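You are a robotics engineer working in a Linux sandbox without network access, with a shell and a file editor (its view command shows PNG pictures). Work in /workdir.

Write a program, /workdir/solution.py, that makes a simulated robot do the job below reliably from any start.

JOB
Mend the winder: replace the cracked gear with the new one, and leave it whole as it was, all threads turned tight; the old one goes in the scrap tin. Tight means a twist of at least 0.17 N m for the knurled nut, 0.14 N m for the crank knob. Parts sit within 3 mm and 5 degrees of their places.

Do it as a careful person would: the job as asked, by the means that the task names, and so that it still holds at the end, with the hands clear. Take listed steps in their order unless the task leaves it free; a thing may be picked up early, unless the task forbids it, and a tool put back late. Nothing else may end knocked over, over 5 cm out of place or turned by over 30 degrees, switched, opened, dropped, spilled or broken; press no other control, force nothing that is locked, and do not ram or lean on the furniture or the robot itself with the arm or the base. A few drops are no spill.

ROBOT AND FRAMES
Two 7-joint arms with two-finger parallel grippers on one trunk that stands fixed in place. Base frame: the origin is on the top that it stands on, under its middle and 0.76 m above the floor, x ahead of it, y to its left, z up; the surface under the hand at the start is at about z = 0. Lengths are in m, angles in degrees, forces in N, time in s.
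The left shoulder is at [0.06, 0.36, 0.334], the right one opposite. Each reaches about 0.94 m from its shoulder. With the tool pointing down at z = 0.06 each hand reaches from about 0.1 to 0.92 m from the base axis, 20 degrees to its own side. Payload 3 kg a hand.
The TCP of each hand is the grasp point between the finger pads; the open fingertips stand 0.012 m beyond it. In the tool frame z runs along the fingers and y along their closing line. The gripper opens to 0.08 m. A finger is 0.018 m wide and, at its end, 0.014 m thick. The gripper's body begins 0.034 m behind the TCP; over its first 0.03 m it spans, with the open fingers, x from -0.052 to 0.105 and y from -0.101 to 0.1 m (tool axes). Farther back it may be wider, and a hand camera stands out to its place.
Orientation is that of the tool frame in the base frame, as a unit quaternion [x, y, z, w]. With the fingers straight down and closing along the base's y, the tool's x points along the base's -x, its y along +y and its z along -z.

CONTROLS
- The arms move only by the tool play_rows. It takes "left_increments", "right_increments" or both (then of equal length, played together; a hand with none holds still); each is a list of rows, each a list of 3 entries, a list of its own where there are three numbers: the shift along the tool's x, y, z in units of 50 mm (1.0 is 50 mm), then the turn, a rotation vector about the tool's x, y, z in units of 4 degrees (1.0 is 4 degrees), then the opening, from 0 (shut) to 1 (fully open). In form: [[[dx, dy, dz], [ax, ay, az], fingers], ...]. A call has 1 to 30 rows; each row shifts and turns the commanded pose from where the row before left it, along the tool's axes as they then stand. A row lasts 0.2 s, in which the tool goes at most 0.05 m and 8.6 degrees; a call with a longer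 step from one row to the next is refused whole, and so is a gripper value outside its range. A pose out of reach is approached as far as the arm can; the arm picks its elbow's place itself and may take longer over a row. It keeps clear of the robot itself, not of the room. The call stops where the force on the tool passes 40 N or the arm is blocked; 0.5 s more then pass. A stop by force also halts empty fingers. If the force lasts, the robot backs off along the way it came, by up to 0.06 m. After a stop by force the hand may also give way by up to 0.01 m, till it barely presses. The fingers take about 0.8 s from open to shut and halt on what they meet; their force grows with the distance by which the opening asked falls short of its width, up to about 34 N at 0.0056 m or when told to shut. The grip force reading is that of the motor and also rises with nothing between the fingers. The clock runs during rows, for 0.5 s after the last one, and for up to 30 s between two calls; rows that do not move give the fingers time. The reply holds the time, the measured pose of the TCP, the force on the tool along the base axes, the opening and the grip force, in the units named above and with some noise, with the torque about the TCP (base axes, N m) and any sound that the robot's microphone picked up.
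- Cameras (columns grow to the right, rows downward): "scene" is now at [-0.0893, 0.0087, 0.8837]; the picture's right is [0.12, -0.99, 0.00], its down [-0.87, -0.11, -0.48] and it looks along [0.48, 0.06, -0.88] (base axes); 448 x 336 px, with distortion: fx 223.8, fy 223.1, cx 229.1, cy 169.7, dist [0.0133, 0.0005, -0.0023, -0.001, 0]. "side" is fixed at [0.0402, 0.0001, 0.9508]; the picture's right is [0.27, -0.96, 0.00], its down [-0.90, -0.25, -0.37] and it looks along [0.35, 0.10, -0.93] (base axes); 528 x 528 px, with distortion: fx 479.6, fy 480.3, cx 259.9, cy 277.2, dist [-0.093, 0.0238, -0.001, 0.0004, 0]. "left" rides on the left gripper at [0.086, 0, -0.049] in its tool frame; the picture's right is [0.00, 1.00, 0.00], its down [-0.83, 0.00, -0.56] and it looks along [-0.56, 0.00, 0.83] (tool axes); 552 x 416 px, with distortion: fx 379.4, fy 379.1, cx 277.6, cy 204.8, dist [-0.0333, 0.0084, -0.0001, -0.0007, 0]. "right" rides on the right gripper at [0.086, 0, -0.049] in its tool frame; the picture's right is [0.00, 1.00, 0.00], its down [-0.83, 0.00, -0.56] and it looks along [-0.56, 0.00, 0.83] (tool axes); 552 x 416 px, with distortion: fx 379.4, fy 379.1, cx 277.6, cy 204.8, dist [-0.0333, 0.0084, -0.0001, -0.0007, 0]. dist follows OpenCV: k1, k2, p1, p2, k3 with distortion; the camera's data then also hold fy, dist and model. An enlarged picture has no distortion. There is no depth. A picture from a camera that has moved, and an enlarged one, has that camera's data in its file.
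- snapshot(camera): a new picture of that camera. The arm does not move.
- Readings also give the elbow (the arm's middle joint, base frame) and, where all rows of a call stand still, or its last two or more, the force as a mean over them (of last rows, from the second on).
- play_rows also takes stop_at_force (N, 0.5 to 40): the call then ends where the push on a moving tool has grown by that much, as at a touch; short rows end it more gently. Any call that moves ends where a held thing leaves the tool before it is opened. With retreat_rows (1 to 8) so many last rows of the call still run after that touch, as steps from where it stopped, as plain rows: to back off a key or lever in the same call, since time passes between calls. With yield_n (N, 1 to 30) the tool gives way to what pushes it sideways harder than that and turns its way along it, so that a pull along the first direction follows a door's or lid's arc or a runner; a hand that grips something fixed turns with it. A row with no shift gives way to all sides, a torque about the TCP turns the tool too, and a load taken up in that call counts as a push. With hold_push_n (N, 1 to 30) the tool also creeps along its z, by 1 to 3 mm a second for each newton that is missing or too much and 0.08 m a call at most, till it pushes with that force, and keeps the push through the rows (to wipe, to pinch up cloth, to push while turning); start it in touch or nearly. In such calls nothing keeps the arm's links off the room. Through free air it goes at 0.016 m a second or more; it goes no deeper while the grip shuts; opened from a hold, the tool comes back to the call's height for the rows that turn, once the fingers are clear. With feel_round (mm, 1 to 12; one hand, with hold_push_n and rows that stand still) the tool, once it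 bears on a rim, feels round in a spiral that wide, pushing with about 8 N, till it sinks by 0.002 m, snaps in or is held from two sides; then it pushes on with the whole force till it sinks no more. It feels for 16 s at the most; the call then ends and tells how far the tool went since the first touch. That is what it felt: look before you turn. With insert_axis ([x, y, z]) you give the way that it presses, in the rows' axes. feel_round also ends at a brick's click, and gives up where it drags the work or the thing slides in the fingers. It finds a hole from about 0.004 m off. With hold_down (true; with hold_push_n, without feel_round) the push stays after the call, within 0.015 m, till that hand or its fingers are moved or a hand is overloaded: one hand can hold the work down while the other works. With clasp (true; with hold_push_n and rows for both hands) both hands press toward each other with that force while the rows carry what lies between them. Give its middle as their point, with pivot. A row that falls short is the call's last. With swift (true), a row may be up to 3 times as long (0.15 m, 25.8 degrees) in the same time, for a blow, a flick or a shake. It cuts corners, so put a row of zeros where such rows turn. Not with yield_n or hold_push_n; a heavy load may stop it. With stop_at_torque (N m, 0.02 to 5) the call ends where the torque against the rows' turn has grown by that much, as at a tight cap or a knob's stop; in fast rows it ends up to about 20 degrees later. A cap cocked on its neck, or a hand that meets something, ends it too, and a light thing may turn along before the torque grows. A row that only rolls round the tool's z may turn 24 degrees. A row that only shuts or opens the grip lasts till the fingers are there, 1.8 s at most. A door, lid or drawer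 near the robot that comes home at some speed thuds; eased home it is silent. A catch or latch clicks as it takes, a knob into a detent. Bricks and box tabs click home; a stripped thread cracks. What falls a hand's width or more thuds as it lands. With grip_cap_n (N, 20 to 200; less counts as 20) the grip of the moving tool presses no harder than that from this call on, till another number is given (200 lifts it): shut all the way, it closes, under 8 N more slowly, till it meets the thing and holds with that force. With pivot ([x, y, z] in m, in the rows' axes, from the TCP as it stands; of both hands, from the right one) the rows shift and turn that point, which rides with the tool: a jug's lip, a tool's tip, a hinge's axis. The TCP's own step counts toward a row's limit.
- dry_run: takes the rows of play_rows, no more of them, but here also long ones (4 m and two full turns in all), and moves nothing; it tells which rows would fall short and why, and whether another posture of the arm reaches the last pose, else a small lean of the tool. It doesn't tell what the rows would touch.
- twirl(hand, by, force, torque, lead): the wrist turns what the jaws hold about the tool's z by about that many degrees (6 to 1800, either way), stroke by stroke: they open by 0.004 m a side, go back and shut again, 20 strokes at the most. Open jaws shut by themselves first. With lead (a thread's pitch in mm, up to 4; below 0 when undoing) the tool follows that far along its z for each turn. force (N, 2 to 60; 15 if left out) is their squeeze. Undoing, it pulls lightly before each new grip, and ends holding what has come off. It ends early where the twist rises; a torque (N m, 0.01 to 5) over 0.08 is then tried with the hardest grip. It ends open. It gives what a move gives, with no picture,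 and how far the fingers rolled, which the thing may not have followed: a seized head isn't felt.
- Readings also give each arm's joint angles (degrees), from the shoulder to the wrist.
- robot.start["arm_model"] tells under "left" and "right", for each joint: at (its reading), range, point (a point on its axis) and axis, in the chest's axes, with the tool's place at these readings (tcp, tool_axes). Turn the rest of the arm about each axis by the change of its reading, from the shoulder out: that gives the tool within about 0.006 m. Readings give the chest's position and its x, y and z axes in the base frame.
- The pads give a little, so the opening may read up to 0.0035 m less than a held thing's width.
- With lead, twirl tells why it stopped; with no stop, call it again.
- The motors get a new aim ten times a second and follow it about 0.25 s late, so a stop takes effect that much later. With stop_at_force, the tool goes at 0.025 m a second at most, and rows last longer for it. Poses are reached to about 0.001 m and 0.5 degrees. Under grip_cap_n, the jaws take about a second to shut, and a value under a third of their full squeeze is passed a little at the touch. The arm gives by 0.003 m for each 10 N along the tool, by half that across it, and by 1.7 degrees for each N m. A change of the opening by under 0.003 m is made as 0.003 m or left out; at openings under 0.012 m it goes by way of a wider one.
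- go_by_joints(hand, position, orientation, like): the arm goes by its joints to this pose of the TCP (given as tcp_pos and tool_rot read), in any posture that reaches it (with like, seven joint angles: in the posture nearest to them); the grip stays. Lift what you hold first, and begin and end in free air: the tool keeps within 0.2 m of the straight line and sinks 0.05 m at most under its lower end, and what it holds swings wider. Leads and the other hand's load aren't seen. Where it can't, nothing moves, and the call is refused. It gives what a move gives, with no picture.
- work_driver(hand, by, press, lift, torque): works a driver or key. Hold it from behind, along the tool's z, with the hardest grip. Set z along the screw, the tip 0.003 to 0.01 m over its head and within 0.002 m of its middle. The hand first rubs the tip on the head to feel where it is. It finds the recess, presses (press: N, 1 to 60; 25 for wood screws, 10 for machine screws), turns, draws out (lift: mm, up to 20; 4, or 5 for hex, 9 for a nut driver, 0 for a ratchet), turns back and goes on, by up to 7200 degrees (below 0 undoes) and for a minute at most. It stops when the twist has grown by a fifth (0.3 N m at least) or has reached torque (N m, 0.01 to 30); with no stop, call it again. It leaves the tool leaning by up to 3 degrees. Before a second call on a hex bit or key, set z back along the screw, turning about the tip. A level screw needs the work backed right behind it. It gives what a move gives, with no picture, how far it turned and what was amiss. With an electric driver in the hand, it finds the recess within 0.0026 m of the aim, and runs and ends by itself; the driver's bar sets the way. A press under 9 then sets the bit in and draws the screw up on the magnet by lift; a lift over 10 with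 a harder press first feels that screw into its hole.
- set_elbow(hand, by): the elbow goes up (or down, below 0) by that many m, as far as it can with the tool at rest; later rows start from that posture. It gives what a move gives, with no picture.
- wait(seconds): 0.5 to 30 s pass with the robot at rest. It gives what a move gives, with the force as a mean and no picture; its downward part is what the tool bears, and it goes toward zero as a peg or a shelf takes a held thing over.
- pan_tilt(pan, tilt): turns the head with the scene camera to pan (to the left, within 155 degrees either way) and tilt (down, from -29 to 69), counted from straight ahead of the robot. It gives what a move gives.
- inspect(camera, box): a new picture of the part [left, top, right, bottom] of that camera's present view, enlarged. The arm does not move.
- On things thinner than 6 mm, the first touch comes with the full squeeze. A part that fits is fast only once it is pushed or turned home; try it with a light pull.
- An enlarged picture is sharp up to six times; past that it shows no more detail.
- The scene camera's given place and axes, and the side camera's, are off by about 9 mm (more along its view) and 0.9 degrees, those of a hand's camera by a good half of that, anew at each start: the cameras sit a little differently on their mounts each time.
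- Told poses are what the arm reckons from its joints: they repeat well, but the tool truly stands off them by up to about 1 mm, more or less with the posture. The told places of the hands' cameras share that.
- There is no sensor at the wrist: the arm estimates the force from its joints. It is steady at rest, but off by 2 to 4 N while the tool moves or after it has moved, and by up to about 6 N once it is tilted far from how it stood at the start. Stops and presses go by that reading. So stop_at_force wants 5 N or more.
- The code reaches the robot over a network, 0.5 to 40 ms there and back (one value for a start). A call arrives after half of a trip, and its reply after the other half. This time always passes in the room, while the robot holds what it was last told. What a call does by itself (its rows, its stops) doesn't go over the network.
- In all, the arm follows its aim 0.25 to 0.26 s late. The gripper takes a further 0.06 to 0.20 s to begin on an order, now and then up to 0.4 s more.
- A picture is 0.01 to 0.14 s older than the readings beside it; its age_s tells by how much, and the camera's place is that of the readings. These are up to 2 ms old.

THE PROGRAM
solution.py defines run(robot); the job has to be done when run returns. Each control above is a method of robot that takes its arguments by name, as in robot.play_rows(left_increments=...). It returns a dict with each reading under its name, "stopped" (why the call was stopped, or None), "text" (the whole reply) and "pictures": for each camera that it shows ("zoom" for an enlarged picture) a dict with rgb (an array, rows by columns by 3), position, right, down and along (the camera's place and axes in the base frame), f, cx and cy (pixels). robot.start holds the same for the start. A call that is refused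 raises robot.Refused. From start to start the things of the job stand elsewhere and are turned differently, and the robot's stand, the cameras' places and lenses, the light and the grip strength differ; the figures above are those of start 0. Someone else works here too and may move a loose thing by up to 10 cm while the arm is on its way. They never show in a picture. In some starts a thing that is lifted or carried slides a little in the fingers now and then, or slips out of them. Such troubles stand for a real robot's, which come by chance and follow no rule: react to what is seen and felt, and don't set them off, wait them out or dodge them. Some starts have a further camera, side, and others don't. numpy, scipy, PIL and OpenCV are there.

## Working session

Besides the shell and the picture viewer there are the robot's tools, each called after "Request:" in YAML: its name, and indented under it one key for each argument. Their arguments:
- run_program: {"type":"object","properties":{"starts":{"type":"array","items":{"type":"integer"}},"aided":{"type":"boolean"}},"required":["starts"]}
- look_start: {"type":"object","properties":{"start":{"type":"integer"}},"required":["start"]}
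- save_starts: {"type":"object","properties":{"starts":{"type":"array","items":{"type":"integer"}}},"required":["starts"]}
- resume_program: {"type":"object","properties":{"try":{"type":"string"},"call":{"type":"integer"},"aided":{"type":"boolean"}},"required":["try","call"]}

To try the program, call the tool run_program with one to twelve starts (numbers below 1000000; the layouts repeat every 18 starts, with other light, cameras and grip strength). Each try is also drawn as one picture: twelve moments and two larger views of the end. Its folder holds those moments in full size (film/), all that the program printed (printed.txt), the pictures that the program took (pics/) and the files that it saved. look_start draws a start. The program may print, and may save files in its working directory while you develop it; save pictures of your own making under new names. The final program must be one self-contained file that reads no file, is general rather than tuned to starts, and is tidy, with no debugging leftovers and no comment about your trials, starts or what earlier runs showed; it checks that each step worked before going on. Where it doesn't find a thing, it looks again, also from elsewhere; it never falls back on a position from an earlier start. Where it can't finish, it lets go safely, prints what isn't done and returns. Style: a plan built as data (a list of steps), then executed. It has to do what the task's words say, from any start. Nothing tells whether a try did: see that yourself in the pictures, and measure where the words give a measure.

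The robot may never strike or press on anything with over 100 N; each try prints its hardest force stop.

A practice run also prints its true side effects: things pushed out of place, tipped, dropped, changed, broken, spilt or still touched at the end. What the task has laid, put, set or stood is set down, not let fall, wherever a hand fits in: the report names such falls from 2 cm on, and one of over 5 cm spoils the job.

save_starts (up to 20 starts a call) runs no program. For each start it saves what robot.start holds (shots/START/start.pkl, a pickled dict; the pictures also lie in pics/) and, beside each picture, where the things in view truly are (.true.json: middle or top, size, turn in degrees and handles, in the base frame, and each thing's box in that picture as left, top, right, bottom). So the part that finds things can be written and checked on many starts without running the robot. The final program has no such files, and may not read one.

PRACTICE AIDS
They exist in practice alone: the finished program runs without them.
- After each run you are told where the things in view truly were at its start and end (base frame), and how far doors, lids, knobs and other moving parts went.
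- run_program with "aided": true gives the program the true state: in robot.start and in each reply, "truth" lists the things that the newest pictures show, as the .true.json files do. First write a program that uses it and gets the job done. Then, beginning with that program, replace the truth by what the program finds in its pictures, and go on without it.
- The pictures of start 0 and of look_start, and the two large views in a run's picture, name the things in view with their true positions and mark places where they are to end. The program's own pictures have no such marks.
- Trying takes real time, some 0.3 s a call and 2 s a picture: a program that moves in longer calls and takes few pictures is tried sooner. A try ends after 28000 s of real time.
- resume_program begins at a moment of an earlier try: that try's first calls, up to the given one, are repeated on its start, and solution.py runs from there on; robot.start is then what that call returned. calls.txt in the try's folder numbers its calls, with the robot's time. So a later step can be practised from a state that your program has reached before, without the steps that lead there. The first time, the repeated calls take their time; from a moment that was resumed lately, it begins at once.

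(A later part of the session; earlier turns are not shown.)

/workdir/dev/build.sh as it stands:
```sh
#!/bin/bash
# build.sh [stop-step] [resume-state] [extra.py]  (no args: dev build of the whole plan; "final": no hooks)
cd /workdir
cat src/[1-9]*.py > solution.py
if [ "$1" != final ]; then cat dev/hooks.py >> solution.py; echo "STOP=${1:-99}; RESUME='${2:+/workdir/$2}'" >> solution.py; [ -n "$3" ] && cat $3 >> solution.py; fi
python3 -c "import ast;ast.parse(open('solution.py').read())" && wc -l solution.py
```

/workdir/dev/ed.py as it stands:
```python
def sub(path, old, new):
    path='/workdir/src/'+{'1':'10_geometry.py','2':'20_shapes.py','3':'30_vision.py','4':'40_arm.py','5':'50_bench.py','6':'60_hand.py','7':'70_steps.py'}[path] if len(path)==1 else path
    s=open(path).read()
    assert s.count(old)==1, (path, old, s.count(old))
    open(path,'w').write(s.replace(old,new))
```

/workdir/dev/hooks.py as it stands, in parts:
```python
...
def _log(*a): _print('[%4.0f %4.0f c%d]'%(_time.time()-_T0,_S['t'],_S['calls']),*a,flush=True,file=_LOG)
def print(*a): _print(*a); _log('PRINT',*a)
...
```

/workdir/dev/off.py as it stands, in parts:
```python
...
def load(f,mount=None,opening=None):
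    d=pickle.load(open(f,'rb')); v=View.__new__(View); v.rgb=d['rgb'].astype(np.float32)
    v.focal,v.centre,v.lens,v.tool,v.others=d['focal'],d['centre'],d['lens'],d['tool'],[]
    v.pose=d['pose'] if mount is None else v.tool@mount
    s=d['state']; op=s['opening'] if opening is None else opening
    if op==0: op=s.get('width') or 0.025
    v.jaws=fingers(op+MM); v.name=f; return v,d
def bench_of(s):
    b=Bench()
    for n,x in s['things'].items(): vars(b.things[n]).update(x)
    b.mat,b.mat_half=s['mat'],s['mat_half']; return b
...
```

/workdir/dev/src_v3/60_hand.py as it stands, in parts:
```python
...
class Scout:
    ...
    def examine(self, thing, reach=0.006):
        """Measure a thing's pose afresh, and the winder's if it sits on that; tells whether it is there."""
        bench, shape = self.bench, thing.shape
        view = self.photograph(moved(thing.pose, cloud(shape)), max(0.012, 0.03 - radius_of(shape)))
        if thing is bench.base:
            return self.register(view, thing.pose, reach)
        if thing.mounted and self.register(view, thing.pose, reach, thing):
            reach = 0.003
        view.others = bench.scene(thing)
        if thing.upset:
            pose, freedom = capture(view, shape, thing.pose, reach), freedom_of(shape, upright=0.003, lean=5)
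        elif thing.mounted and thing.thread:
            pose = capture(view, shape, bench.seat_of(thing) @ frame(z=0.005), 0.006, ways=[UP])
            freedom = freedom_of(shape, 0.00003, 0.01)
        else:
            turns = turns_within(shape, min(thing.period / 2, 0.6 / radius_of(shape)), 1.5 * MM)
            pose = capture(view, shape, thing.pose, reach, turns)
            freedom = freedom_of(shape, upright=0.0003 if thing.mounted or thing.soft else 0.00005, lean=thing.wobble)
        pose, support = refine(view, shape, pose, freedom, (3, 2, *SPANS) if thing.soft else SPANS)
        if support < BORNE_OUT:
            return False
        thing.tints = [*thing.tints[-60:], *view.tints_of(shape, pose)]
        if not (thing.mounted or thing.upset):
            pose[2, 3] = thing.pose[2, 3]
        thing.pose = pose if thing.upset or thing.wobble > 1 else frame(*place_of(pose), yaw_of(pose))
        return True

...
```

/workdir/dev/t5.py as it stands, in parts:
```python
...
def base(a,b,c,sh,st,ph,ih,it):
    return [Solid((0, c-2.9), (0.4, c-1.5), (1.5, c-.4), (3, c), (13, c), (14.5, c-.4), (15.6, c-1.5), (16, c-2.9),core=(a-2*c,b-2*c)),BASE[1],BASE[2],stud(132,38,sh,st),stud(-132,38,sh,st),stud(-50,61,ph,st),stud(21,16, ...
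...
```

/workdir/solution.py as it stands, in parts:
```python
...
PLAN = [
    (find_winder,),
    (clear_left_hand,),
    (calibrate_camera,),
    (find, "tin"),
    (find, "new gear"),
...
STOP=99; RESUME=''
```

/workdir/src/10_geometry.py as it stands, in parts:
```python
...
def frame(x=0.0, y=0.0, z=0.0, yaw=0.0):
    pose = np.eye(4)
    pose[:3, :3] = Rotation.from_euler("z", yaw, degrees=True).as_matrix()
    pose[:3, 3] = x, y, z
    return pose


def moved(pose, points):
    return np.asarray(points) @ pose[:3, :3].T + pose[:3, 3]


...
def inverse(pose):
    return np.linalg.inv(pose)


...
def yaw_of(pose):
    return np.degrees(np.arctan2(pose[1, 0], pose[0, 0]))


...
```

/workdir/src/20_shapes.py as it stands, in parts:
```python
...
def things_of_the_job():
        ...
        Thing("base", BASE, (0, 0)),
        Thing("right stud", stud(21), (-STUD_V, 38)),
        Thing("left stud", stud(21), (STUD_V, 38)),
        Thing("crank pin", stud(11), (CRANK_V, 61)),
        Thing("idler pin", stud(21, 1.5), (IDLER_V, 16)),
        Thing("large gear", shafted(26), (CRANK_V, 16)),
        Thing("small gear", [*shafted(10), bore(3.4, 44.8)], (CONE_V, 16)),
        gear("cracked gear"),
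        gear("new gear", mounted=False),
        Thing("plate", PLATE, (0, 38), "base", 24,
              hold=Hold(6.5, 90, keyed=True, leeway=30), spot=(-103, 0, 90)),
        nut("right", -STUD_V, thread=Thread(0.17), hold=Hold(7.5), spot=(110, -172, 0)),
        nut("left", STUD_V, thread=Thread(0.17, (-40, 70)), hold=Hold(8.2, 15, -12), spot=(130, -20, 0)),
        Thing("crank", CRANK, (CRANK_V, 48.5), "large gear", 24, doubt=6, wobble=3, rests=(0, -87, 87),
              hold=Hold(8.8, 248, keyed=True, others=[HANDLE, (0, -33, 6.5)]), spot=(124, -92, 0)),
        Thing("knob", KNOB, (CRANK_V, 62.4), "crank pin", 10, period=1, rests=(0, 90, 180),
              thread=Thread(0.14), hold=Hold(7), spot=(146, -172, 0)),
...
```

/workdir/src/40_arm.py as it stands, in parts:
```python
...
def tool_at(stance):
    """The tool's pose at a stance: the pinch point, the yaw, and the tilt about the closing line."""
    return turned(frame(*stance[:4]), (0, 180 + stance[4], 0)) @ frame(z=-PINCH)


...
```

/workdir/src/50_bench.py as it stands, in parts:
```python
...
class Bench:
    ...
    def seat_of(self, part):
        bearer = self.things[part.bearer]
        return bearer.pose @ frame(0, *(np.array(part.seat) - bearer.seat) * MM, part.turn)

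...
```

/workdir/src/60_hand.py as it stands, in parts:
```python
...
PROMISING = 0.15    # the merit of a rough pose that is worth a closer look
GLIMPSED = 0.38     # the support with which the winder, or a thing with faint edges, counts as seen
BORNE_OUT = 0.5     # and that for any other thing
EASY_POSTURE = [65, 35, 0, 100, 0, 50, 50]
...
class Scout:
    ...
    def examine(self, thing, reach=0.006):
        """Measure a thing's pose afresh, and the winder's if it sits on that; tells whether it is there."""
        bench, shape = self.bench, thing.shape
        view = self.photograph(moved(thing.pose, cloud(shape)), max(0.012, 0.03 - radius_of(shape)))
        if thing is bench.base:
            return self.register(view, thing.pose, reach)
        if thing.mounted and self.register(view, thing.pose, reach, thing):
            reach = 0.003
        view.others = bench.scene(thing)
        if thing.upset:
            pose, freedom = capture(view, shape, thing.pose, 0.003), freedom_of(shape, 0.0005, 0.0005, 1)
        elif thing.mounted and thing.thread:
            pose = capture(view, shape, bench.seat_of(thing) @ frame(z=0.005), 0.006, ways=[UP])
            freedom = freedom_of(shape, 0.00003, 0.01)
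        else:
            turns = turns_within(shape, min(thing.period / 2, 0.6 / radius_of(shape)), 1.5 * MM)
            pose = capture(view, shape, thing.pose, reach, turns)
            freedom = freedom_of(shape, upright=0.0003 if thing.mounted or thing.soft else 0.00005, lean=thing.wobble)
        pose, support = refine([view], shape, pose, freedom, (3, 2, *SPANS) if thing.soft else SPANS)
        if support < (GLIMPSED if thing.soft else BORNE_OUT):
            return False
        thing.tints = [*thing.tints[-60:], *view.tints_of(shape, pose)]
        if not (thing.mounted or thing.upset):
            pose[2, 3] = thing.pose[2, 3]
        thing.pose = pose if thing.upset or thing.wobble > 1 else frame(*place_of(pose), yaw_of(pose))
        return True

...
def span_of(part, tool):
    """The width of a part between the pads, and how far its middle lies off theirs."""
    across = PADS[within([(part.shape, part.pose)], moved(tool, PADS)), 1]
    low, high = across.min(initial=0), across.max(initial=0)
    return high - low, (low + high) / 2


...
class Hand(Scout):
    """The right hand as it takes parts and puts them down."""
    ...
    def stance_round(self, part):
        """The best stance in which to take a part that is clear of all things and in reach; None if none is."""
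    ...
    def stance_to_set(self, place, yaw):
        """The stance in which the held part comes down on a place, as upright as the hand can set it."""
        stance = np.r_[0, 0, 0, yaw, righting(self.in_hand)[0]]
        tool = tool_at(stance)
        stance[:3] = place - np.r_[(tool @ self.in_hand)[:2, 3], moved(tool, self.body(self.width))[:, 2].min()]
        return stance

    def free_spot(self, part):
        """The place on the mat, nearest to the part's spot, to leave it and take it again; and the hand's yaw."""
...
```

```bash
cd /workdir && cat dev/hooks.py dev/drop.py dev/ed.py dev/lg.sh dev/off.py dev/r8.py dev/r10.py; ls runs | tail -30
```

```text
# ================================================================ dev hooks
import time as _time, pickle as _pickle, os as _os, sys as _sys
np.set_printoptions(suppress=True, linewidth=200, precision=2)
_T0=_time.time(); _S={'n':0,'t':0,'truth':{},'calls':0}
_print=print; _LOG=open('log.txt','a')
def _log(*a): _print('[%4.0f %4.0f c%d]'%(_time.time()-_T0,_S['t'],_S['calls']),*a,flush=True,file=_LOG)
def print(*a): _print(*a); _log('PRINT',*a)
def _show(T): return '%s y%.1f l%.1f'%(np.round(T[:3,3]*1000,1),yaw_of(T),lean_of(T))
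def _st(s): return str(np.round(s*[1e3,1e3,1e3,1,1],1))
class _Robot:
    def __init__(s,r): s.r=r; s.start=r.start; s.Refused=r.Refused
    def __getattr__(s,k):
        f=getattr(s.r,k)
        def g(**kw):
            rep=f(**kw); _S['calls']+=1; _S['t']=rep.get('time',_S['t'])
            if rep.get('truth'): _S['truth']=rep['truth']
            if k=='dry_run':
                if 'every row' not in rep['text']: _log('  dry:',rep['text'][:160].replace('\n',' '))
            elif k!='inspect':
                ks=[l[:110] for l in rep['text'].split('\n') if l and not l.startswith(('stops so far','left_','right_','chest','head','time','right joints','left joints'))]
                if ks: _log('  TXT',ks)
            return rep
        return g
_play=Arm.play
def _p(self,free=True,**o):
    want=self.stance.copy(); n=len(self.rows)
    try: return _play(self,free,**o)
    finally:
        m=stance_of(self.tool); _log('  play',n,o if o else '','at',_st(m),'e',_st(m-want),'F',self.reading('contact_force'),'Mz',self.reading('moment')[2],'op',self.reading('opening'),self.reading('grip_force'),'J',self.reading('joint angles')[[0,2,6]].round())
Arm.play=_p
_refine=refine; _LAST=[]
def refine(views,shape,pose,freedom,*a):
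    r=_refine(views,shape,pose,freedom,*a); _LAST.append((views[0],shape,pose,r)); del _LAST[:-12]; _S['views']=views; return r
def _save(tag,items,**more):
    _S['n']+=1; v=items[-1][0]; name='%03d_%s'%(_S['n'],tag.replace(' ','_'))
    im=(255*(v.rgb[:,:,::-1]/255)**0.7).astype(np.uint8).copy()
    for j,(v_,shape,_,r) in enumerate(items):
        pts,_w=v_.edges(shape,r[0],500)
        for p in v.pixels(moved(r[0],pts)): cv2.circle(im,(int(p[0]*8),int(p[1]*8)),6,(0,255,0) if j==len(items)-1 else (255,0,255),-1,cv2.LINE_AA,3)
    cv2.putText(im,' '.join('%.2f'%i[3][1] for i in items),(3,400),0,0.7,(0,255,255),2); cv2.imwrite(name+'.jpg',im)
    _pickle.dump(dict(rgb=v.rgb.astype(np.uint8),focal=v.focal,centre=v.centre,lens=v.lens,tool=v.tool,pose=v.pose,fits=[(i[2],i[3]) for i in items],truth=_S['truth'],state=_state(_S['hand']),**more),open(name+'.pkl','wb'))
    return name
def _true(thing):
    key={'right nut':'knurled nut','left nut':'knurled nut','knob':'crank knob','plate':'bridge plate','cone':'winding cone','tin':'scrap tin'}.get(thing.name,thing.name)
    c=[t for t in _S['truth'] if t['name']==key]
    if not c or thing.pose is None: return ''
    t=min(c,key=lambda t:np.linalg.norm(np.array(t.get('centre',t.get('top')))[:2]-thing.pose[:2,3]))
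    return 'TRUE %s y%s t%s %s'%(t.get('centre',t.get('top')),t.get('yaw'),t.get('tilt'),t.get('foot_top_z'))
_ex=Scout.examine
def _e(self,thing,*a,**k):
    del _LAST[:]; before=thing.pose; b0=self.bench.base.pose; t=_time.time(); st=_state(self); ok=_ex(self,thing,*a,**k)
    name=_save(thing.name,list(_LAST)[-2:],before=st); d=inverse(before)@thing.pose
    _log(name,'OK' if ok else 'NOT SEEN','sup',[round(float(i[3][1]),2) for i in _LAST],_show(thing.pose),'d',_show(d),'base d',_show(inverse(b0)@self.bench.base.pose)[:-5],_true(thing),'%.1fs'%(_time.time()-t))
    return ok
Scout.examine=_e
_mo=Scout.make_out
def _m(self,thing):
    del _LAST[:]; t=_time.time(); st=_state(self); ok=_mo(self,thing); items=sorted(_LAST,key=lambda i:i[3][1])
    if not items: _log('NO VIEWS'); return ok
    n=_S['n']
    for j,v in enumerate(_S['views']):
        _S['n']=n; name=_save('out%d '%j+thing.name,[(v,*items[-1][1:])],before=st)
    _log(name,'OK' if ok else 'NOT SEEN',[(int(lean_of(i[3][0])),round(float(i[3][1]),2)) for i in items[::-1]],_show(items[-1][3][0]),'mid',middle_of(moved(items[-1][3][0],cloud(thing.shape)))*1e3,'M' if thing.mounted else 'U' if thing.upset else 'S',_true(thing),'%.1fs'%(_time.time()-t))
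    return ok
Scout.make_out=_m
_ga=Hand.gauge
def _g(self,view,part,guess,*a,**k):
    del _LAST[:]; r=_ga(self,view,part,guess,*a,**k); name=_save('hand '+part.name,list(_LAST)[-1:],guess=guess); s,t=change_between(guess,r[0])
    _log(name,'sup %.2f'%r[1],'shift',s*1e3,'turn',t,_true(part)); return r
Hand.gauge=_g
_hs=Hand.has_slid
def _h(self):
    r=_hs(self); _log('SLID' if r else 'firm',self.held.name); return r
Hand.has_slid=_h
_scan=scan
def scan(views,thing,area,*a):
    t=_time.time(); r=_scan(views,thing,area,*a); view=views[0]
    if area[1][0]>0.05 and r:
        top=best_of(r,4); name=_save('scan '+thing.name,[(view,thing.shape,f[0],f) for f in top[2::-1]])
        _log(name,[(_show(p),round(float(s),2)) for p,s in top],_true(thing),'%.1fs'%(_time.time()-t))
    return r
_sr=Hand.stance_round
def _s(self,part):
    t=_time.time(); r=_sr(self,part)
    if part.upset or r is None: _log('ROUND',part.name,None if r is None else _st(r),'' if r is None else 'w%.1f left %.0f'%(span_of(part,tool_at(r))[0]*1e3,righting(squared(inverse(tool_at(r))@part.pose))[1]),'%.1fs'%(_time.time()-t))
    return r
Hand.stance_round=_s
_wo=Hand.way_out
def _w(self,part):
    t=_time.time(); r=_wo(self,part); _log('WAY OUT',part.name,r*1e3,'%.1fs'%(_time.time()-t)); return r
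Hand.way_out=_w
_aw=align_winder
def align_winder(hand):
    b=hand.bench.base.pose; _aw(hand); _log('ALIGN',_show(b),'->',_show(hand.bench.base.pose))
_cal=calibrate
def calibrate(views,mount,shape,pose,reach):
    t=_time.time(); r=_cal(views,mount,shape,pose,reach); s,u=change_between(mount,r[0]); _log('calib',len(views),s*1e3,u,_show(r[1]),'sup %.2f'%r[2],'%.1fs'%(_time.time()-t))
    if len(views)>4:
        for v in views:
            f=_refine([v],shape,r[1],np.array([.02,.02,.0001,.02,.02,.5])); _log('   ',_save('cal',[(v,shape,r[1],(r[1],f[1]))]),_show(inverse(r[1])@f[0]),'%.2f'%f[1])
    return r
_ft=felt_twist
def felt_twist(*a):
    r=_ft(*a); _log('TWIST %.2f'%r); return r
def _state(hand):
    b=hand.bench
    return dict(things={n:{k:v for k,v in vars(t).items() if k in('pose','mounted','turn','upset','missing','tints','hemmed_in')} for n,t in b.things.items()},mat=b.mat,mat_half=b.mat_half,mount=hand.mount,held=hand.held.name if hand.held else None,in_hand=hand.in_hand,as_seen=hand.as_seen,width=hand.width,stance=hand.arm.stance,aim=hand.arm.aim,opening=hand.arm.opening,calls=_S['calls'])
_attempt=attempt
def attempt(hand,step):
    _S['hand']=hand; k=PLAN.index(step); _S['step']=k
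    _pickle.dump(dict(_state(hand),camera=vars(hand.camera)),open('state_%02d.pkl'%k,'wb'))
    _log('=== STEP',k,describe(step)); return _attempt(hand,step)
_sd=stand_down
def stand_down(hand): _log('=== STAND DOWN'); _sd(hand)
_run=run
def run(robot):
    robot=_Robot(robot); _S['seed']=int(abs(robot.start['right_tcp_pos'][0]*1e4+robot.start['pictures']['scene']['f']*1e3))
    if RESUME:
        s=_pickle.load(open(RESUME,'rb')); k=int(RESUME[-6:-4]); _S['calls']=s['calls']
        cam=View.__new__(View); vars(cam).update(s['camera']); hand=Hand.__new__(Hand)
        hand.robot,hand.bench,hand.arm,hand.camera=robot,Bench(),Arm(robot,'right'),cam
        hand.mount,hand.held,hand.in_hand,hand.as_seen,hand.width=s['mount'],None,None,None,s['width']
        for n,d in s['things'].items(): vars(hand.bench.things[n]).update(d)
        hand.bench.mat,hand.bench.mat_half=s['mat'],s['mat_half']; hand.arm.opening=s['opening']
        for step in PLAN[k:STOP]:
            if not attempt(hand,step): break
        return
    del PLAN[STOP:]
    _run(robot)

# ---- dev only: let go of carried parts on purpose, to practise the recovery
_DROP=dict(p=DROP_P if 'DROP_P' in globals() else 0.4,done=set(),rng=None)
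_play2=Arm.play
def _pd(self,free=True,**o):
    hand=_S.get('hand'); D=_DROP
    if D['rng'] is None: D['rng']=np.random.default_rng(_S['seed'])
    if hand and hand.held and self is hand.arm and not o and free and len(self.rows)>5 and _sys._getframe(1).f_code.co_name=='travel' and _S['step'] not in D['done']:
        D['done'].add(_S['step'])
        if D['rng'].random()<D['p']:
            rows=self.rows; k=int(D['rng'].integers(1,len(rows)-2)); w=float(min((hand.width+0.004)/0.08,1))
            rows=rows[:k]+[[r[0],r[1],w] for r in rows[k:k+3]]
            for i in range(0,len(rows),30): self.reply=self.robot.play_rows(right_increments=rows[i:i+30])
            _log('DROPPED',hand.held.name,'row',k,'of',len(self.rows),'at',_st(stance_of(self.tool)))
            self.rows=[]; self.rebase(); raise Trouble('dropped on purpose')
    return _play2(self,free,**o)
Arm.play=_pd
def sub(path, old, new):
    path='/workdir/src/'+{'1':'10_geometry.py','2':'20_shapes.py','3':'30_vision.py','4':'40_arm.py','5':'50_bench.py','6':'60_hand.py','7':'70_steps.py'}[path] if len(path)==1 else path
    s=open(path).read()
    assert s.count(old)==1, (path, old, s.count(old))
    open(path,'w').write(s.replace(old,new))
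#!/bin/bash
# lg.sh run from-pattern [to-pattern] : compact log
sed -n "/$2/,/${3:-NEVERMATCH}/p" /workdir/runs/$1/log.txt | grep -v " dry: " | grep -v "TXT \['stopped in row [0-9]* (right hand): the force on the tool changed" | sed -E "s/^\[ *[0-9]+ +([0-9]+) (c[0-9]+)\] */\1 \2 /; s/\{'stop_at_force': ([0-9]+)\}/sf\1/; s/\{'grip_cap_n': ([0-9]+)\}/cap\1/; s/ +/ /g; s/\[ /[/g; s/ \]/]/g; s/ [0-9.]+s$//; s/ l0\.0//g" | cut -c1-${W:-200}
import sys,glob,pickle,time,os
exec(''.join(open(f).read() for f in sorted(glob.glob('/workdir/src/[1-7]*.py'))))
np.set_printoptions(suppress=True,linewidth=200,precision=2)
def show(T): return '%s y%.1f l%.1f'%(np.round(T[:3,3]*1000,1),yaw_of(T),lean_of(T))
def load(f,mount=None,opening=None):
    d=pickle.load(open(f,'rb')); v=View.__new__(View); v.rgb=d['rgb'].astype(np.float32)
    v.focal,v.centre,v.lens,v.tool,v.others=d['focal'],d['centre'],d['lens'],d['tool'],[]
    v.pose=d['pose'] if mount is None else v.tool@mount
    s=d['state']; op=s['opening'] if opening is None else opening
    if op==0: op=s.get('width') or 0.025
    v.jaws=fingers(op+MM); v.name=f; return v,d
def bench_of(s):
    b=Bench()
    for n,x in s['things'].items(): vars(b.things[n]).update(x)
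    b.mat,b.mat_half=s['mat'],s['mat_half']; return b
def hand_of(v,s):
    h=Hand.__new__(Hand); h.bench=bench_of(s); h.photograph=lambda *a,**k:v; h.held=None; return h
def draw(v,items,gamma=0.7,text=''):
    im=(255*(v.rgb[:,:,::-1]/255)**gamma).astype(np.uint8).copy()
    for j,(shape,pose) in enumerate(items):
        pts,ways=v.edges(shape,pose,500)
        for p in v.pixels(moved(pose,pts)): cv2.circle(im,(int(p[0]*8),int(p[1]*8)),6,[(0,255,0),(255,0,255),(0,255,255),(255,255,0)][j%4],-1,cv2.LINE_AA,3)
    cv2.putText(im,v.name[-34:-4],(3,16),0,0.55,(0,255,255),1); cv2.putText(im,text,(3,400),0,0.7,(0,255,255),2)
    return im
def sheet(ims,out,cols=3,w=552):
    ims=[cv2.resize(i,(w,int(w*416/552)),interpolation=cv2.INTER_AREA) for i in ims]
    while len(ims)%cols: ims.append(np.zeros_like(ims[0]))
    cv2.imwrite(out,np.vstack([np.hstack(ims[r:r+cols]) for r in range(0,len(ims),cols)]))
def truth(d,name,near=None):
    key={'right nut':'knurled nut','left nut':'knurled nut','knob':'crank knob','plate':'bridge plate','cone':'winding cone','tin':'scrap tin'}.get(name,name)
    return [(t.get('centre',t.get('top')),t.get('yaw'),t.get('tilt')) for t in d['truth'] if t['name']==key]
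def old_mount(run):
    """recalibrate an old run's mount"""
    fn='/tmp/mount_%s.npy'%run
    if os.path.exists(fn): return np.load(fn)
    fs=sorted(glob.glob('/workdir/runs/%s/*_cal.pkl'%run)); v,d=load(fs[0]); m=inverse(v.tool)@v.pose
    views=[load(f,m)[0] for f in fs]; b=bench_of(d['state']); marks=[b.things[n] for n in('plate','right nut','left nut')]
    for v in views: v.others=b.scene(*marks)
    m2,pose,sup=calibrate(views,m,b.assembly(b.base.pose,marks),b.base.pose,0.006); print(run,'recal',change_between(m,m2),show(pose),sup)
    np.save(fn,m2); return m2
exec(open('/workdir/dev/off.py').read())
# grasp planning on a saved state
v,d=load(sys.argv[1]); name=sys.argv[2]; h=hand_of(v,d['state']); t=h.bench.things[name]; h.route=lambda *a,**k:True
if len(sys.argv)>3: t.pose=eval(sys.argv[3])
print(show(t.pose),t.upset,len(grasps(t,0))); t0=time.time(); r=h.stance_round(t); print(r if r is None else r*[1e3,1e3,1e3,1,1],time.time()-t0)
if r is not None: print(span_of(t,tool_at(r)),righting(squared(inverse(tool_at(r))@t.pose)))
exec(open('/workdir/dev/off.py').read())
# replay examines with the present code
import re,collections
R=collections.defaultdict(list); _r=refine; L=[]
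def refine(*a): r=_r(*a); L.append(r[1]); return r
fs=[f for f in sorted(glob.glob('/workdir/runs/%s_start*/[0-9]*.pkl'%sys.argv[1])) if not re.search(r'_(hand|scan|cal|out\d?)[_.]',f)]
for f in fs[int(sys.argv[2])::int(sys.argv[3])]:
    name=f.split('/')[-1][4:-4].replace('_',' ')
    v,d=load(f); h=hand_of(v,d['before']); t=h.bench.things[name]; del L[:]
    ok=h.examine(t,0.012 if name=='tin' else 0.006); old=d['state']['things'][name]['pose']; dd=np.linalg.norm(t.pose[:3,3]-old[:3,3])*1e3
    R[name].append(L[-1])
    if len(L)>1: R['register'].append(L[0])
    if not ok or dd>0.6 or min(L)<0.5: print(f[14:],ok,np.array(L),'old %.2f'%d['fits'][-1][1][1],'d %.1f'%dd)
for n,a in R.items(): print(n,len(a),np.sort(a)[:4],end='; ')
019_start8
020_start7
021_start1
021_start10
021_start12
021_start13
021_start15
021_start16
021_start17
021_start2
021_start3
021_start4
021_start6
021_start9
022_start0
022_start10
022_start14
022_start7
023_start0
023_start1
023_start10
023_start11
023_start2
023_start3
023_start4
023_start5
023_start6
023_start7
023_start8
023_start9
```

```bash
cd /workdir && cat > /tmp/e5.py <<'EOF'
exec(open('/workdir/dev/ed.py').read())
sub('6','GLIMPSED = 0.38     # the support with which the winder, or a thing with faint edges, counts as seen\nBORNE_OUT = 0.5     # and that for any other thing','GLIMPSED = 0.3      # the support with which the winder as a whole counts as seen\nBORNE_OUT = 0.5     # and that for a single thing')
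sub('6','if support < (GLIMPSED if thing.soft else BORNE_OUT):','if support < BORNE_OUT:')
EOF
python3 /tmp/e5.py
cat > dev/r11.py <<'EOF'
exec(open('/workdir/dev/off.py').read())
# normal picks and parks, offline, from a saved start state
for run in sys.argv[1:]:
    s=pickle.load(open('/workdir/runs/%s/state_05.pkl'%run,'rb')); h=Hand.__new__(Hand); h.bench=b=bench_of(s); h.held=None; h.route=lambda *a,**k:True
    out=[]
    for n in ('cone','knob','crank','right nut','left nut','plate'):
        p=b.things[n]; st=h.stance_round(p); h.width=span_of(p,tool_at(st))[0]; h.held=p; h.in_hand=inverse(tool_at(st))@p.pose; p.mounted=False
        t=time.time(); place,yaw=h.free_spot(p); st2=h.stance_to_set(place,yaw); p.pose=frame(*place,yaw_of(tool_at(st2)@h.in_hand)); h.held=None
        out.append('%s %s y%.0f %.1fs'%(n,(moved(inverse(b.base.pose),place)[:2]*1e3-p.spot[:2]).round(),yaw,time.time()-t))
    for n in ('new gear','plate','left nut','right nut','crank','knob','cone'):
        p=b.things[n]; st=h.stance_round(p); out.append('%s %s'%(n,None if st is None else st[3:].round())); p.mounted=True; p.pose=b.seat_of(p)
    print(run,'; '.join(out))
EOF
for r in 023_start0 023_start1 023_start2 023_start3 023_start4 023_start5 023_start6 023_start7; do python3 dev/r11.py $r & done; wait; nproc
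grep -h "calib" runs/023_start*/log.txt | grep -v STEP | cut -c1-170 | head -8
```

```text
023_start4 cone [ 0. -0.] y20 0.1s; knob [0. 0.] y0 0.0s; crank [0. 0.] y0 0.1s; right nut [0. 0.] y0 0.2s; left nut [ 8. -0.] y0 0.2s; plate [0. 0.] y90 0.1s; new gear [90.  0.]; plate [90.  0.]; left nut [  0. -12.]; right nut [0. 0.]; crank [0. 0.]; knob [0. 0.]; cone [20.  0.]
023_start3 cone [0. 0.] y20 0.3s; knob [0. 0.] y-0 0.2s; crank [0. 0.] y-0 0.1s; right nut [ 0. -0.] y-0 0.2s; left nut [ 8. -0.] y-0 0.2s; plate [0. 0.] y90 0.2s; new gear [90.  0.]; plate [90.  0.]; left nut [ -0. -12.]; right nut [-0.  0.]; crank [-0.  0.]; knob [-0.  0.]; cone [20.  0.]
023_start0 cone [-0.  0.] y20 0.3s; knob [-0.  0.] y0 0.2s; crank [-0.  0.] y0 0.2s; right nut [-0.  0.] y0 0.2s; left nut [ 8. -0.] y0 0.2s; plate [-0.  0.] y90 0.1s; new gear [90.  0.]; plate [90.  0.]; left nut [  0. -12.]; right nut [0. 0.]; crank [0. 0.]; knob [0. 0.]; cone [20.  0.]
023_start7 cone [ 0. -0.] y20 0.3s; knob [0. 0.] y-0 0.2s; crank [0. 0.] y-0 0.2s; right nut [0. 0.] y-0 0.2s; left nut [ 8. -0.] y-0 0.2s; plate [ 0. -0.] y90 0.2s; new gear [90.  0.]; plate [90.  0.]; left nut [ -0. -12.]; right nut [-0.  0.]; crank [-0.  0.]; knob [-0.  0.]; cone [20.  0.]
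023_start6 cone [ 0. -0.] y20 0.3s; knob [-0.  0.] y-0 0.2s; crank [0. 0.] y-0 0.1s; right nut [0. 0.] y-0 0.2s; left nut [ 8. -0.] y-0 0.2s; plate [0. 0.] y90 0.2s; new gear [90.  0.]; plate [90.  0.]; left nut [ -0. -12.]; right nut [-0.  0.]; crank [-0.  0.]; knob [-0.  0.]; cone [20.  0.]
023_start2 cone [ 0. -0.] y20 0.3s; knob [-0. -0.] y-0 0.2s; crank [-0. -0.] y-0 0.2s; right nut [-0.  0.] y-0 0.2s; left nut [ 8. -0.] y-0 0.2s; plate [-0.  0.] y90 0.1s; new gear [90.  0.]; plate [90.  0.]; left nut [ -0. -12.]; right nut [-0.  0.]; crank [-0.  0.]; knob [-0.  0.]; cone [20.  0.]
023_start5 cone [-0.  0.] y20 0.3s; knob [-0.  8.] y-0 0.2s; crank [0. 0.] y-0 0.2s; right nut [-0.  8.] y-0 0.2s; left nut [8. 0.] y-0 0.2s; plate [-0.  0.] y90 0.1s; new gear [90.  0.]; plate [90.  0.]; left nut [ -0. -12.]; right nut [-0.  0.]; crank [-0.  0.]; knob [-0.  0.]; cone [20.  0.]
023_start1 cone [ 0. -0.] y19 0.2s; knob [0. 0.] y-1 0.2s; crank [0. 0.] y-1 0.2s; right nut [0. 0.] y-1 0.2s; left nut [8. 0.] y-1 0.2s; plate [0. 0.] y89 0.1s; new gear [89.  0.]; plate [89.  0.]; left nut [ -1. -12.]; right nut [-1.  0.]; crank [-1.  0.]; knob [-1.  0.]; cone [19.  0.]
2
[  20   15 c11] calib 3 [-0.98  3.33  4.93] [-0.24  0.21 -0.83] [352.9 180.2   8.4] y0.9 l0.1 sup 0.93 7.0s
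[  59   31 c29] calib 9 [ 0.42 -1.81 -0.52] [-0.36 -0.31  0.75] [354.4 180.2   8.2] y0.1 l0.1 sup 0.96 24.8s
[  29   16 c11] calib 3 [ 5.63  4.06 -3.51] [ 0.46  0.75 -0.48] [303.8 179.6   7.3] y0.5 l0.1 sup 0.86 10.5s
[  78   32 c29] calib 9 [ 0.66 -1.71 -2.71] [-0.59 -0.37  0.93] [305.5 179.8   7.8] y-0.5 l0.2 sup 0.92 32.1s
[  26   15 c11] calib 3 [ -1.12  -0.23 -10.79] [ 0.99  0.34 -0.65] [354.  179.9   6.4] y0.5 l0.0 sup 0.88 10.0s
[  74   32 c29] calib 9 [ 1.32 -1.23 -2.55] [-0.56 -0.41  0.56] [355.1 180.1   9.2] y-0.1 l0.2 sup 0.93 31.4s
[  26   16 c11] calib 3 [-2.19  5.93  3.89] [ 0.84 -0.33  0.07] [305.3 130.1   8.1] y-0.1 l0.0 sup 0.88 10.2s
[  71   32 c29] calib 9 [-1.27 -4.51 -1.77] [-1.    0.3  -0.13] [304.8 130.    7.5] y0.1 l0.1 sup 0.95 28.2s
```

```bash
cd /workdir && cat > dev/mkstate.py <<'EOF'
import sys,pickle,glob,os
# mkstate.py run overlay-number step : a resume state from the moment of an overlay
run,n,k=sys.argv[1],int(sys.argv[2]),int(sys.argv[3])
f=sorted(glob.glob('/workdir/runs/%s/%03d_*.pkl'%(run,n)))[-1]; s=pickle.load(open(f,'rb'))['state']
s['camera']=pickle.load(open('/workdir/runs/%s/state_%02d.pkl'%(run,k),'rb'))['camera']
os.makedirs('/workdir/dev/st/'+run,exist_ok=True); out='dev/st/%s/state_%02d.pkl'%(run,k); pickle.dump(s,open('/workdir/'+out,'wb')); print(f,out,'call',s['calls'],s['held'],{n:(t['upset'],t['missing']) for n,t in s['things'].items() if t['upset'] or t['missing']})
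EOF
for r in 023_start4 023_start9 023_start10 023_start2 023_start5; do echo "## $r"; tac runs/$r/log.txt | sed '/=== STEP/q' | tac | grep -v " play \| dry: " | head -9 | sed -E "s/ +/ /g" | cut -c1-220; done
```

```text
## 023_start4
[1907 1040 c462] === STEP 13 put on plate
[1909 1043 c464] TXT ['stops so far: 2']
[1910 1043 c465] 077_base OK sup [0.77] [304.5 179.5 8.8] y0.2 l0.0 d [ 0.2 -0.4 -0.2] y-0.1 l0.0 base d [ 0.2 -0.4 -0.2] y-0.1 0.9s
[1912 1046 c468] TXT ['stops so far: 2']
[1914 1046 c469] 078_plate OK sup [0.98] [202.6 179.3 8.6] y0.2 l0.0 d [ 0.4 -0.3 0. ] y-0.1 l0.0 base d [-0. -0. 0.] y-0.0 TRUE [0.202, 0.179, 0.013] y-90.0 t0 [0.008, 0.018] 1.8s
[1917 1051 c471] TXT ['stops so far: 2']
[1921 1052 c472] TXT ['stops so far: 2']
[1922 1052 c473] 079_hand_plate sup 1.00 shift [0.21 0.53 0.02] turn [ 0.05 0.29 -0.01] TRUE [0.202, 0.18, 0.013] y-90.0 t0 [0.008, 0.018]
[1925 1054 c474] TXT ['stops so far: 2']
## 023_start9
[ 111 56 c41] === STEP 5 take off cone
[ 118 61 c44] 014_cone OK sup [0.7, 0.95] [355.1 244. 57.5] y-0.1 l0.0 d [ 0.8 0. -0. ] y-0.1 l0.0 base d [ 0.2 -0. -0.1] y-0.1 TRUE [0.355, 0.244, 0.105] y-90.0 t0 [0.057, 0.152] 2.5s
[ 124 67 c47] 015_hand_cone sup 0.99 shift [-0.15 -0.59 0.79] turn [-0.31 0.02 0. ] TRUE [0.355, 0.244, 0.105] y-90.0 t0 [0.057, 0.152]
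[ 132 72 c51] DROPPED cone row 13 of 16 at [484.6 294.9 110.6 19.8 0.1]
[ 132 72 c51] PRINT take off cone: dropped on purpose
[ 175 88 c62] 016_out2_cone NOT SEEN [(127, 0.46), (22, 0.34), (28, 0.32), (61, 0.26)] [534.2 283.7 67.5] y0.2 l127.2 mid [497.82 283.74 43.89] U TRUE [0.495, 0.182, 0.038] y53.0 t107 [-0.023, 0.099] 39.4s
[ 210 105 c65] 017_scan_cone [('[493.7 225.1 52.3] y91.8 l107.0', 0.4), ('[487.4 185.7 52.3] y3.7 l107.0', 0.29), ('[583.9 202.6 44.3] y-11.0 l107.0', 0.27), ('[523.8 179.8 15.7] y-128.6 l30.0', 0.25)] TRUE [0.495, 0.182
[ 244 138 c75] 018_out2_cone OK [(107, 0.8), (107, 0.8), (31, 0.26), (31, 0.2)] [490.9 225.5 53.1] y91.9 l107.2 mid [492.25 179.97 47.93] U TRUE [0.495, 0.182, 0.038] y53.0 t107 [-0.023, 0.099] 34.4s
[ 247 138 c75] ROUND cone None 2.8s
## 023_start10
[ 517 273 c125] === STEP 7 take off crank
[ 527 284 c129] 028_crank OK sup [0.87, 0.95] [354.5 129.6 57.5] y1.6 l3.2 d [-0.2 -0.3 0. ] y1.9 l3.2 base d [ 0.1 0.1 -0.1] y0.1 TRUE [0.355, 0.105, 0.08] y-88.0 t3 [0.054, 0.106] 2.1s
[ 535 290 c132] 029_hand_crank sup 0.97 shift [-0.09 0.25 0.26] turn [0.36 0.9 0.05] TRUE [0.355, 0.105, 0.08] y-88.0 t3 [0.054, 0.106]
[ 545 295 c136] DROPPED crank row 10 of 39 at [398.4 114.5 102.1 161.4 -1.3]
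[ 545 295 c136] PRINT take off crank: dropped on purpose
[ 593 310 c147] 030_out2_crank NOT SEEN [(78, 0.39), (23, 0.28), (20, 0.28), (79, 0.24)] [415.5 132.2 43.6] y-107.6 l79.0 mid [390.43 152.24 34.22] U TRUE [0.449, 0.07, 0.02] y-157.0 t117 [-0.01, 0.05] 34.9s
[ 618 335 c150] 031_scan_crank [('[470.5 95.1 24.9] y-77.1 l87.0', 0.21), ('[467.5 84.1 24.9] y-77.1 l87.0', 0.18), ('[388.9 231.2 40.5] y0.0 l87.0', 0.18), ('[389. 190.5 40.5] y180.0 l87.0', 0.17)] TRUE [0.449, 0.07, 0.
[ 655 354 c159] 032_out2_crank OK [(117, 0.9), (104, 0.45), (88, 0.39), (65, 0.3)] [464.4 99.8 28.9] y127.9 l117.0 mid [445.45 72.06 25.82] U TRUE [0.449, 0.07, 0.02] y-157.0 t117 [-0.01, 0.05] 36.9s
[ 655 354 c159] ROUND crank None 0.3s
## 023_start2
[1373 717 c322] === STEP 14 put on left nut
[1377 722 c325] 063_left_stud OK sup [0.78, 1.0] [354.2 262.1 45.2] y0.2 l0.0 d [ 0.1 0.4 -0.1] y0.0 l0.0 base d [ 0.3 0.1 -0.1] y0.0 1.0s
[1378 722 c325] ROUND left nut None 0.2s
[1378 722 c325] PRINT put on left nut: the hand cannot get at the left nut
[1399 736 c335] 064_out2_left_nut OK [(0, 0.94), (0, 0.93), (46, 0.44)] [424.2 181.8 7.4] y0.0 l0.2 mid [424.17 181.82 13.35] S TRUE [0.424, 0.182, 0.014] y-125.0 t180 [0.008, 0.02] 18.6s
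[1411 752 c339] 065_left_stud OK sup [0.82, 0.96] [354.1 262.1 45.1] y0.1 l0.0 d [-0.1 -0. -0.1] y-0.1 l0.0 base d [-0.1 0. -0.1] y-0.1 0.9s
[1411 752 c339] ROUND left nut None 0.2s
[1411 752 c339] PRINT put on left nut: the hand cannot get at the left nut
[1432 766 c349] 066_out2_left_nut OK [(0, 0.91), (0, 0.91), (123, 0.54)] [424.1 181.8 7.6] y0.0 l0.2 mid [424.09 181.85 13.58] S TRUE [0.424, 0.182, 0.014] y-125.0 t180 [0.008, 0.02] 17.9s
## 023_start5
[ 937 424 c206] === STEP 12 put on new gear
[ 942 429 c209] 042_idler_pin OK sup [0.88, 0.92] [354.5 151. 24.8] y-0.4 l0.0 d [-0. 0. 0.1] y0.0 l0.0 base d [-0.2 0. 0. ] y0.0 2.1s
[ 949 433 c213] 043_new_gear OK sup [0.65] [ 278.6 -103. 8.8] y-5.0 l0.0 d [-6.4 4.8 0. ] y0.0 l0.0 base d [-0. 0. 0.] y0.0 TRUE [0.356, -0.084, 0.018] y-89.0 t0 [0.008, 0.029] 3.0s
[ 953 439 c216] PRINT put on new gear: the fingers did not shut on the new gear
[ 958 446 c220] 044_idler_pin OK sup [0.87, 0.93] [354.9 151. 24.8] y-0.5 l0.0 d [ 0.4 -0. 0. ] y-0.1 l0.0 base d [ 0.3 -0. -0. ] y-0.1 0.9s
[ 963 450 c224] 045_new_gear OK sup [0.66] [272.4 -97.6 8.8] y2.5 l0.0 d [-6.7 4.8 0. ] y7.6 l0.0 base d [-0. 0. 0.] y0.0 TRUE [0.356, -0.084, 0.018] y-89.0 t0 [0.008, 0.029] 1.3s
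[ 967 456 c227] PRINT put on new gear: the fingers did not shut on the new gear
[ 973 462 c231] 046_idler_pin OK sup [0.88, 0.92] [354.5 151.1 24.8] y-0.4 l0.0 d [-0.4 0.1 0. ] y0.1 l0.0 base d [-0.4 0.2 0. ] y0.1 1.8s
[ 979 467 c235] 047_new_gear OK sup [0.63] [275.3 -92.2 8.8] y10.3 l0.0 d [3.2 5.3 0. ] y7.8 l0.0 base d [0. 0. 0.] y-0.0 TRUE [0.356, -0.084, 0.018] y-89.0 t0 [0.008, 0.029] 2.6s
```

```bash
cd /workdir && tac runs/023_start4/log.txt | sed '/=== STEP/q' | tac | grep -v " play \| dry: \|TXT" | sed -n '5,9p' | sed -E "s/ +/ /g" | cut -c1-220; python3 dev/mkstate.py 023_start9 18 5; python3 dev/mkstate.py 023_start10 32 7; dev/build.sh 6 dev/st/023_start9/state_05.pkl
```

```text
[1928 1056 c476] DROPPED plate row 5 of 10 at [304.6 180.5 99.4 89.8 0.2]
[1928 1056 c476] PRINT put on plate: dropped on purpose
[1959 1074 c487] 080_out2_plate NOT SEEN [(14, 0.44), (81, 0.4), (17, 0.31)] [235.9 180. 45.7] y9.5 l14.0 mid [235.5 181.17 50.53] U TRUE [0.214, 0.18, 0.013] y-90.0 t180 [0.008, 0.018] 26.8s
[1979 1094 c490] 081_scan_plate [('[211.2 177.8 8.8] y0.0 l0.0', 0.31), ('[211.1 191.8 8.8] y180.0 l0.0', 0.31), ('[197.1 198.7 8.8] y168.0 l0.0', 0.17), ('[204.2 177.8 8.8] y8.0 l0.0', 0.17)] TRUE [0.214, 0.18, 0.013] y
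[2006 1115 c499] 082_out2_plate OK [(0, 0.94), (0, 0.94)] [213.8 180.7 8.1] y0.3 l0.3 mid [213.74 180.72 13.05] S TRUE [0.214, 0.18, 0.013] y-90.0 t180 [0.008, 0.018] 27.0s
/workdir/runs/023_start9/018_out2_cone.pkl dev/st/023_start9/state_05.pkl call 75 None {'cone': (True, True)}
/workdir/runs/023_start10/032_out2_crank.pkl dev/st/023_start10/state_07.pkl call 159 None {'crank': (True, True)}
1946 solution.py
```

```bash
cd /workdir && sed -i "s/^s\['camera'\]=/for t in s['things'].values(): t['missing']=False if len(sys.argv)<5 else t['missing']\ns['camera']=/" dev/mkstate.py && python3 dev/mkstate.py 023_start9 18 5; python3 dev/mkstate.py 023_start10 32 7; python3 dev/mkstate.py 023_start4 82 13; dev/build.sh 6 dev/st/023_start9/state_05.pkl
```

```text
/workdir/runs/023_start9/018_out2_cone.pkl dev/st/023_start9/state_05.pkl call 75 None {'cone': (True, False)}
/workdir/runs/023_start10/032_out2_crank.pkl dev/st/023_start10/state_07.pkl call 159 None {'crank': (True, False)}
/workdir/runs/023_start4/082_out2_plate.pkl dev/st/023_start4/state_13.pkl call 499 None {}
1946 solution.py
```

Request:
resume_program:
  try: "023_start9"
  call: 75
  aided: true

```text
start 9: the program crashed; ended at 138 s after 0 calls; force stops 0; side effects: none; picture: runs/024_start9/film.png
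truly, at the start (base frame, m): large gear middle [0.355, 0.13, 0.047], turned -90.0 degrees; new gear middle [0.295, -0.07, 0.018], turned -90.0 degrees; bridge plate middle [0.355, 0.18, 0.051], turned -90.0 degrees; crank middle [0.355, 0.105, 0.081], turned -90.0 degrees; winding cone middle [0.355, 0.244, 0.105], turned -90.0 degrees; knurled nut middle [0.355, 0.312, 0.062], turned -90.0 degrees; knurled nut middle [0.355, 0.048, 0.062], turned -90.0 degrees; crank knob middle [0.355, 0.13, 0.08], turned -90.0 degrees; cracked gear middle [0.355, 0.201, 0.034], turned -90.0 degrees; scrap tin top [0.445, -0.095, 0.012], turned -90.0 degrees; clip jaw middle [0.838, 0.113, 0.346], turned to 1.9 degrees (shut -18.0, open 28.0); winder leaflet middle [0.654, 0.131, 0.133], turned -90.0 degrees; wide cable plug middle [0.777, -0.158, 0.124], turned -90.0 degrees; adapter switch middle [0.821, -0.152, 0.16], slid to -0.0 (shut 0.0, open 0.002); phone charger middle [0.81, -0.154, 0.126], turned -90.0 degrees; aerial cable end middle [0.831, 0.217, 0.363]
truly, at the end (base frame, m): large gear middle [0.355, 0.13, 0.047], turned -90.0 degrees; small gear middle [0.355, 0.244, 0.047], turned -90.0 degrees; new gear middle [0.295, -0.07, 0.018], turned -90.0 degrees; bridge plate middle [0.355, 0.18, 0.051], turned -90.0 degrees; crank middle [0.355, 0.105, 0.081], turned -90.0 degrees; winding cone middle [0.495, 0.182, 0.038], turned 53.0 degrees; knurled nut middle [0.355, 0.312, 0.062], turned -90.0 degrees; knurled nut middle [0.355, 0.048, 0.062], turned -90.0 degrees; crank knob middle [0.355, 0.13, 0.08], turned -90.0 degrees; cracked gear middle [0.355, 0.201, 0.034], turned -90.0 degrees; scrap tin top [0.445, -0.095, 0.012], turned -90.0 degrees; winder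 leaflet middle [0.654, 0.131, 0.133], turned -90.0 degrees; winder base middle [0.355, 0.18, 0.068], turned -90.0 degrees; work board middle [0.375, 0.18, 0.004], turned -90.0 degrees; aerial cable end middle [0.831, 0.217, 0.363]; clip jaw middle [0.838, 0.113, 0.346], turned to 1.9 degrees (shut -18.0, open 28.0)
truly, parts that move: clip jaw turns from -18 (shut) to 28 (open) degrees: 1.9 at the start, 1.9 to 1.9 on the way, 1.9 at the end; adapter switch slides from 0 (shut) to 2 (open) mm: -0 at the start, -0 to -0 on the way, -0 at the end
Traceback (most recent call last):
  File "solution.py", line 1933, in run
    robot=_Robot(robot); _S['seed']=int(abs(robot.start['right_tcp_pos'][0]*1e4+robot.start['pictures']['scene']['f']*1e3))
                                                                                ~~~~~~~~~~~~~~~~~~~~~~~^^^^^^^^^
KeyError: 'scene'
```

```bash
cd /workdir && python3 - <<'EOF'
s=open('dev/hooks.py').read()
s=s.replace("_S['seed']=int(abs(robot.start['right_tcp_pos'][0]*1e4+robot.start['pictures']['scene']['f']*1e3))","_S['seed']=int(abs(robot.start['right_tcp_pos'][0]*1e4+robot.start['pictures'].get('scene',{'f':0})['f']*1e3))")
s=s.replace("s=_pickle.load(open(RESUME,'rb')); k=int(RESUME[-6:-4]); _S['calls']=s['calls']","import glob; fn=min(glob.glob(RESUME),key=lambda f:np.linalg.norm(_pickle.load(open(f,'rb'))['aim'][:3,3]-robot.start['right_tcp_pos'])); _log('RESUME',fn)\n        s=_pickle.load(open(fn,'rb')); k=int(fn[-6:-4]); _S['calls']=s['calls']")
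s=s.replace("for step in PLAN[k:STOP]:","for step in PLAN[k:STOP if STOP>0 else k-STOP]:")
open('dev/hooks.py','w').write(s)
EOF
dev/build.sh -1 'dev/st/*/state_*.pkl'; tail -1 solution.py
```

```text
1947 solution.py
STOP=-1; RESUME='/workdir/dev/st/*/state_*.pkl'
```

Request:
resume_program:
  try: "023_start9"
  call: 75
  aided: true

```text
start 9: the program ran to its end; ended at 330 s after 151 calls; force stops 0; side effects: none; picture: runs/025_start9/film.png
truly, at the start (base frame, m): large gear middle [0.355, 0.13, 0.047], turned -90.0 degrees; new gear middle [0.295, -0.07, 0.018], turned -90.0 degrees; bridge plate middle [0.355, 0.18, 0.051], turned -90.0 degrees; crank middle [0.355, 0.105, 0.081], turned -90.0 degrees; winding cone middle [0.355, 0.244, 0.105], turned -90.0 degrees; knurled nut middle [0.355, 0.312, 0.062], turned -90.0 degrees; knurled nut middle [0.355, 0.048, 0.062], turned -90.0 degrees; crank knob middle [0.355, 0.13, 0.08], turned -90.0 degrees; cracked gear middle [0.355, 0.201, 0.034], turned -90.0 degrees; scrap tin top [0.445, -0.095, 0.012], turned -90.0 degrees; clip jaw middle [0.838, 0.113, 0.346], turned to 1.9 degrees (shut -18.0, open 28.0); winder leaflet middle [0.654, 0.131, 0.133], turned -90.0 degrees; wide cable plug middle [0.777, -0.158, 0.124], turned -90.0 degrees; adapter switch middle [0.821, -0.152, 0.16], slid to -0.0 (shut 0.0, open 0.002); phone charger middle [0.81, -0.154, 0.126], turned -90.0 degrees; aerial cable end middle [0.831, 0.217, 0.363]
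truly, at the end (base frame, m): large gear middle [0.355, 0.13, 0.047], turned -90.0 degrees; small gear middle [0.355, 0.244, 0.047], turned -90.0 degrees; new gear middle [0.295, -0.07, 0.018], turned -90.0 degrees; bridge plate middle [0.355, 0.18, 0.051], turned -90.0 degrees; crank middle [0.355, 0.105, 0.081], turned -90.0 degrees; winding cone middle [0.485, 0.285, 0.056], turned 13.0 degrees; knurled nut middle [0.355, 0.312, 0.062], turned -90.0 degrees; knurled nut middle [0.355, 0.048, 0.062], turned -90.0 degrees; crank knob middle [0.355, 0.13, 0.08], turned -90.0 degrees; cracked gear middle [0.355, 0.201, 0.034], turned -90.0 degrees; scrap tin top [0.445, -0.095, 0.012], turned -90.0 degrees; winder leaflet middle [0.654, 0.131, 0.133], turned -90.0 degrees; work board middle [0.375, 0.18, 0.004], turned -90.0 degrees; winder base middle [0.355, 0.18, 0.068], turned -90.0 degrees; crumpled tissue middle [0.618, 0.471, 0.008], its own corners [[0.61, 0.495, 0.0], [0.6, 0.459, 0.0], [0.626, 0.451, 0.0], [0.641, 0.487, 0.0]], 56% lying open; bottle cap middle [0.659, 0.555, 0.185], turned -78.0 degrees
truly, parts that move: clip jaw turns from -18 (shut) to 28 (open) degrees: 1.9 at the start, 1.9 to 1.9 on the way, 1.9 at the end; adapter switch slides from 0 (shut) to 2 (open) mm: -0 at the start, -0 to -0 on the way, -0 at the end
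take off cone: the fingers did not shut on the cone
```

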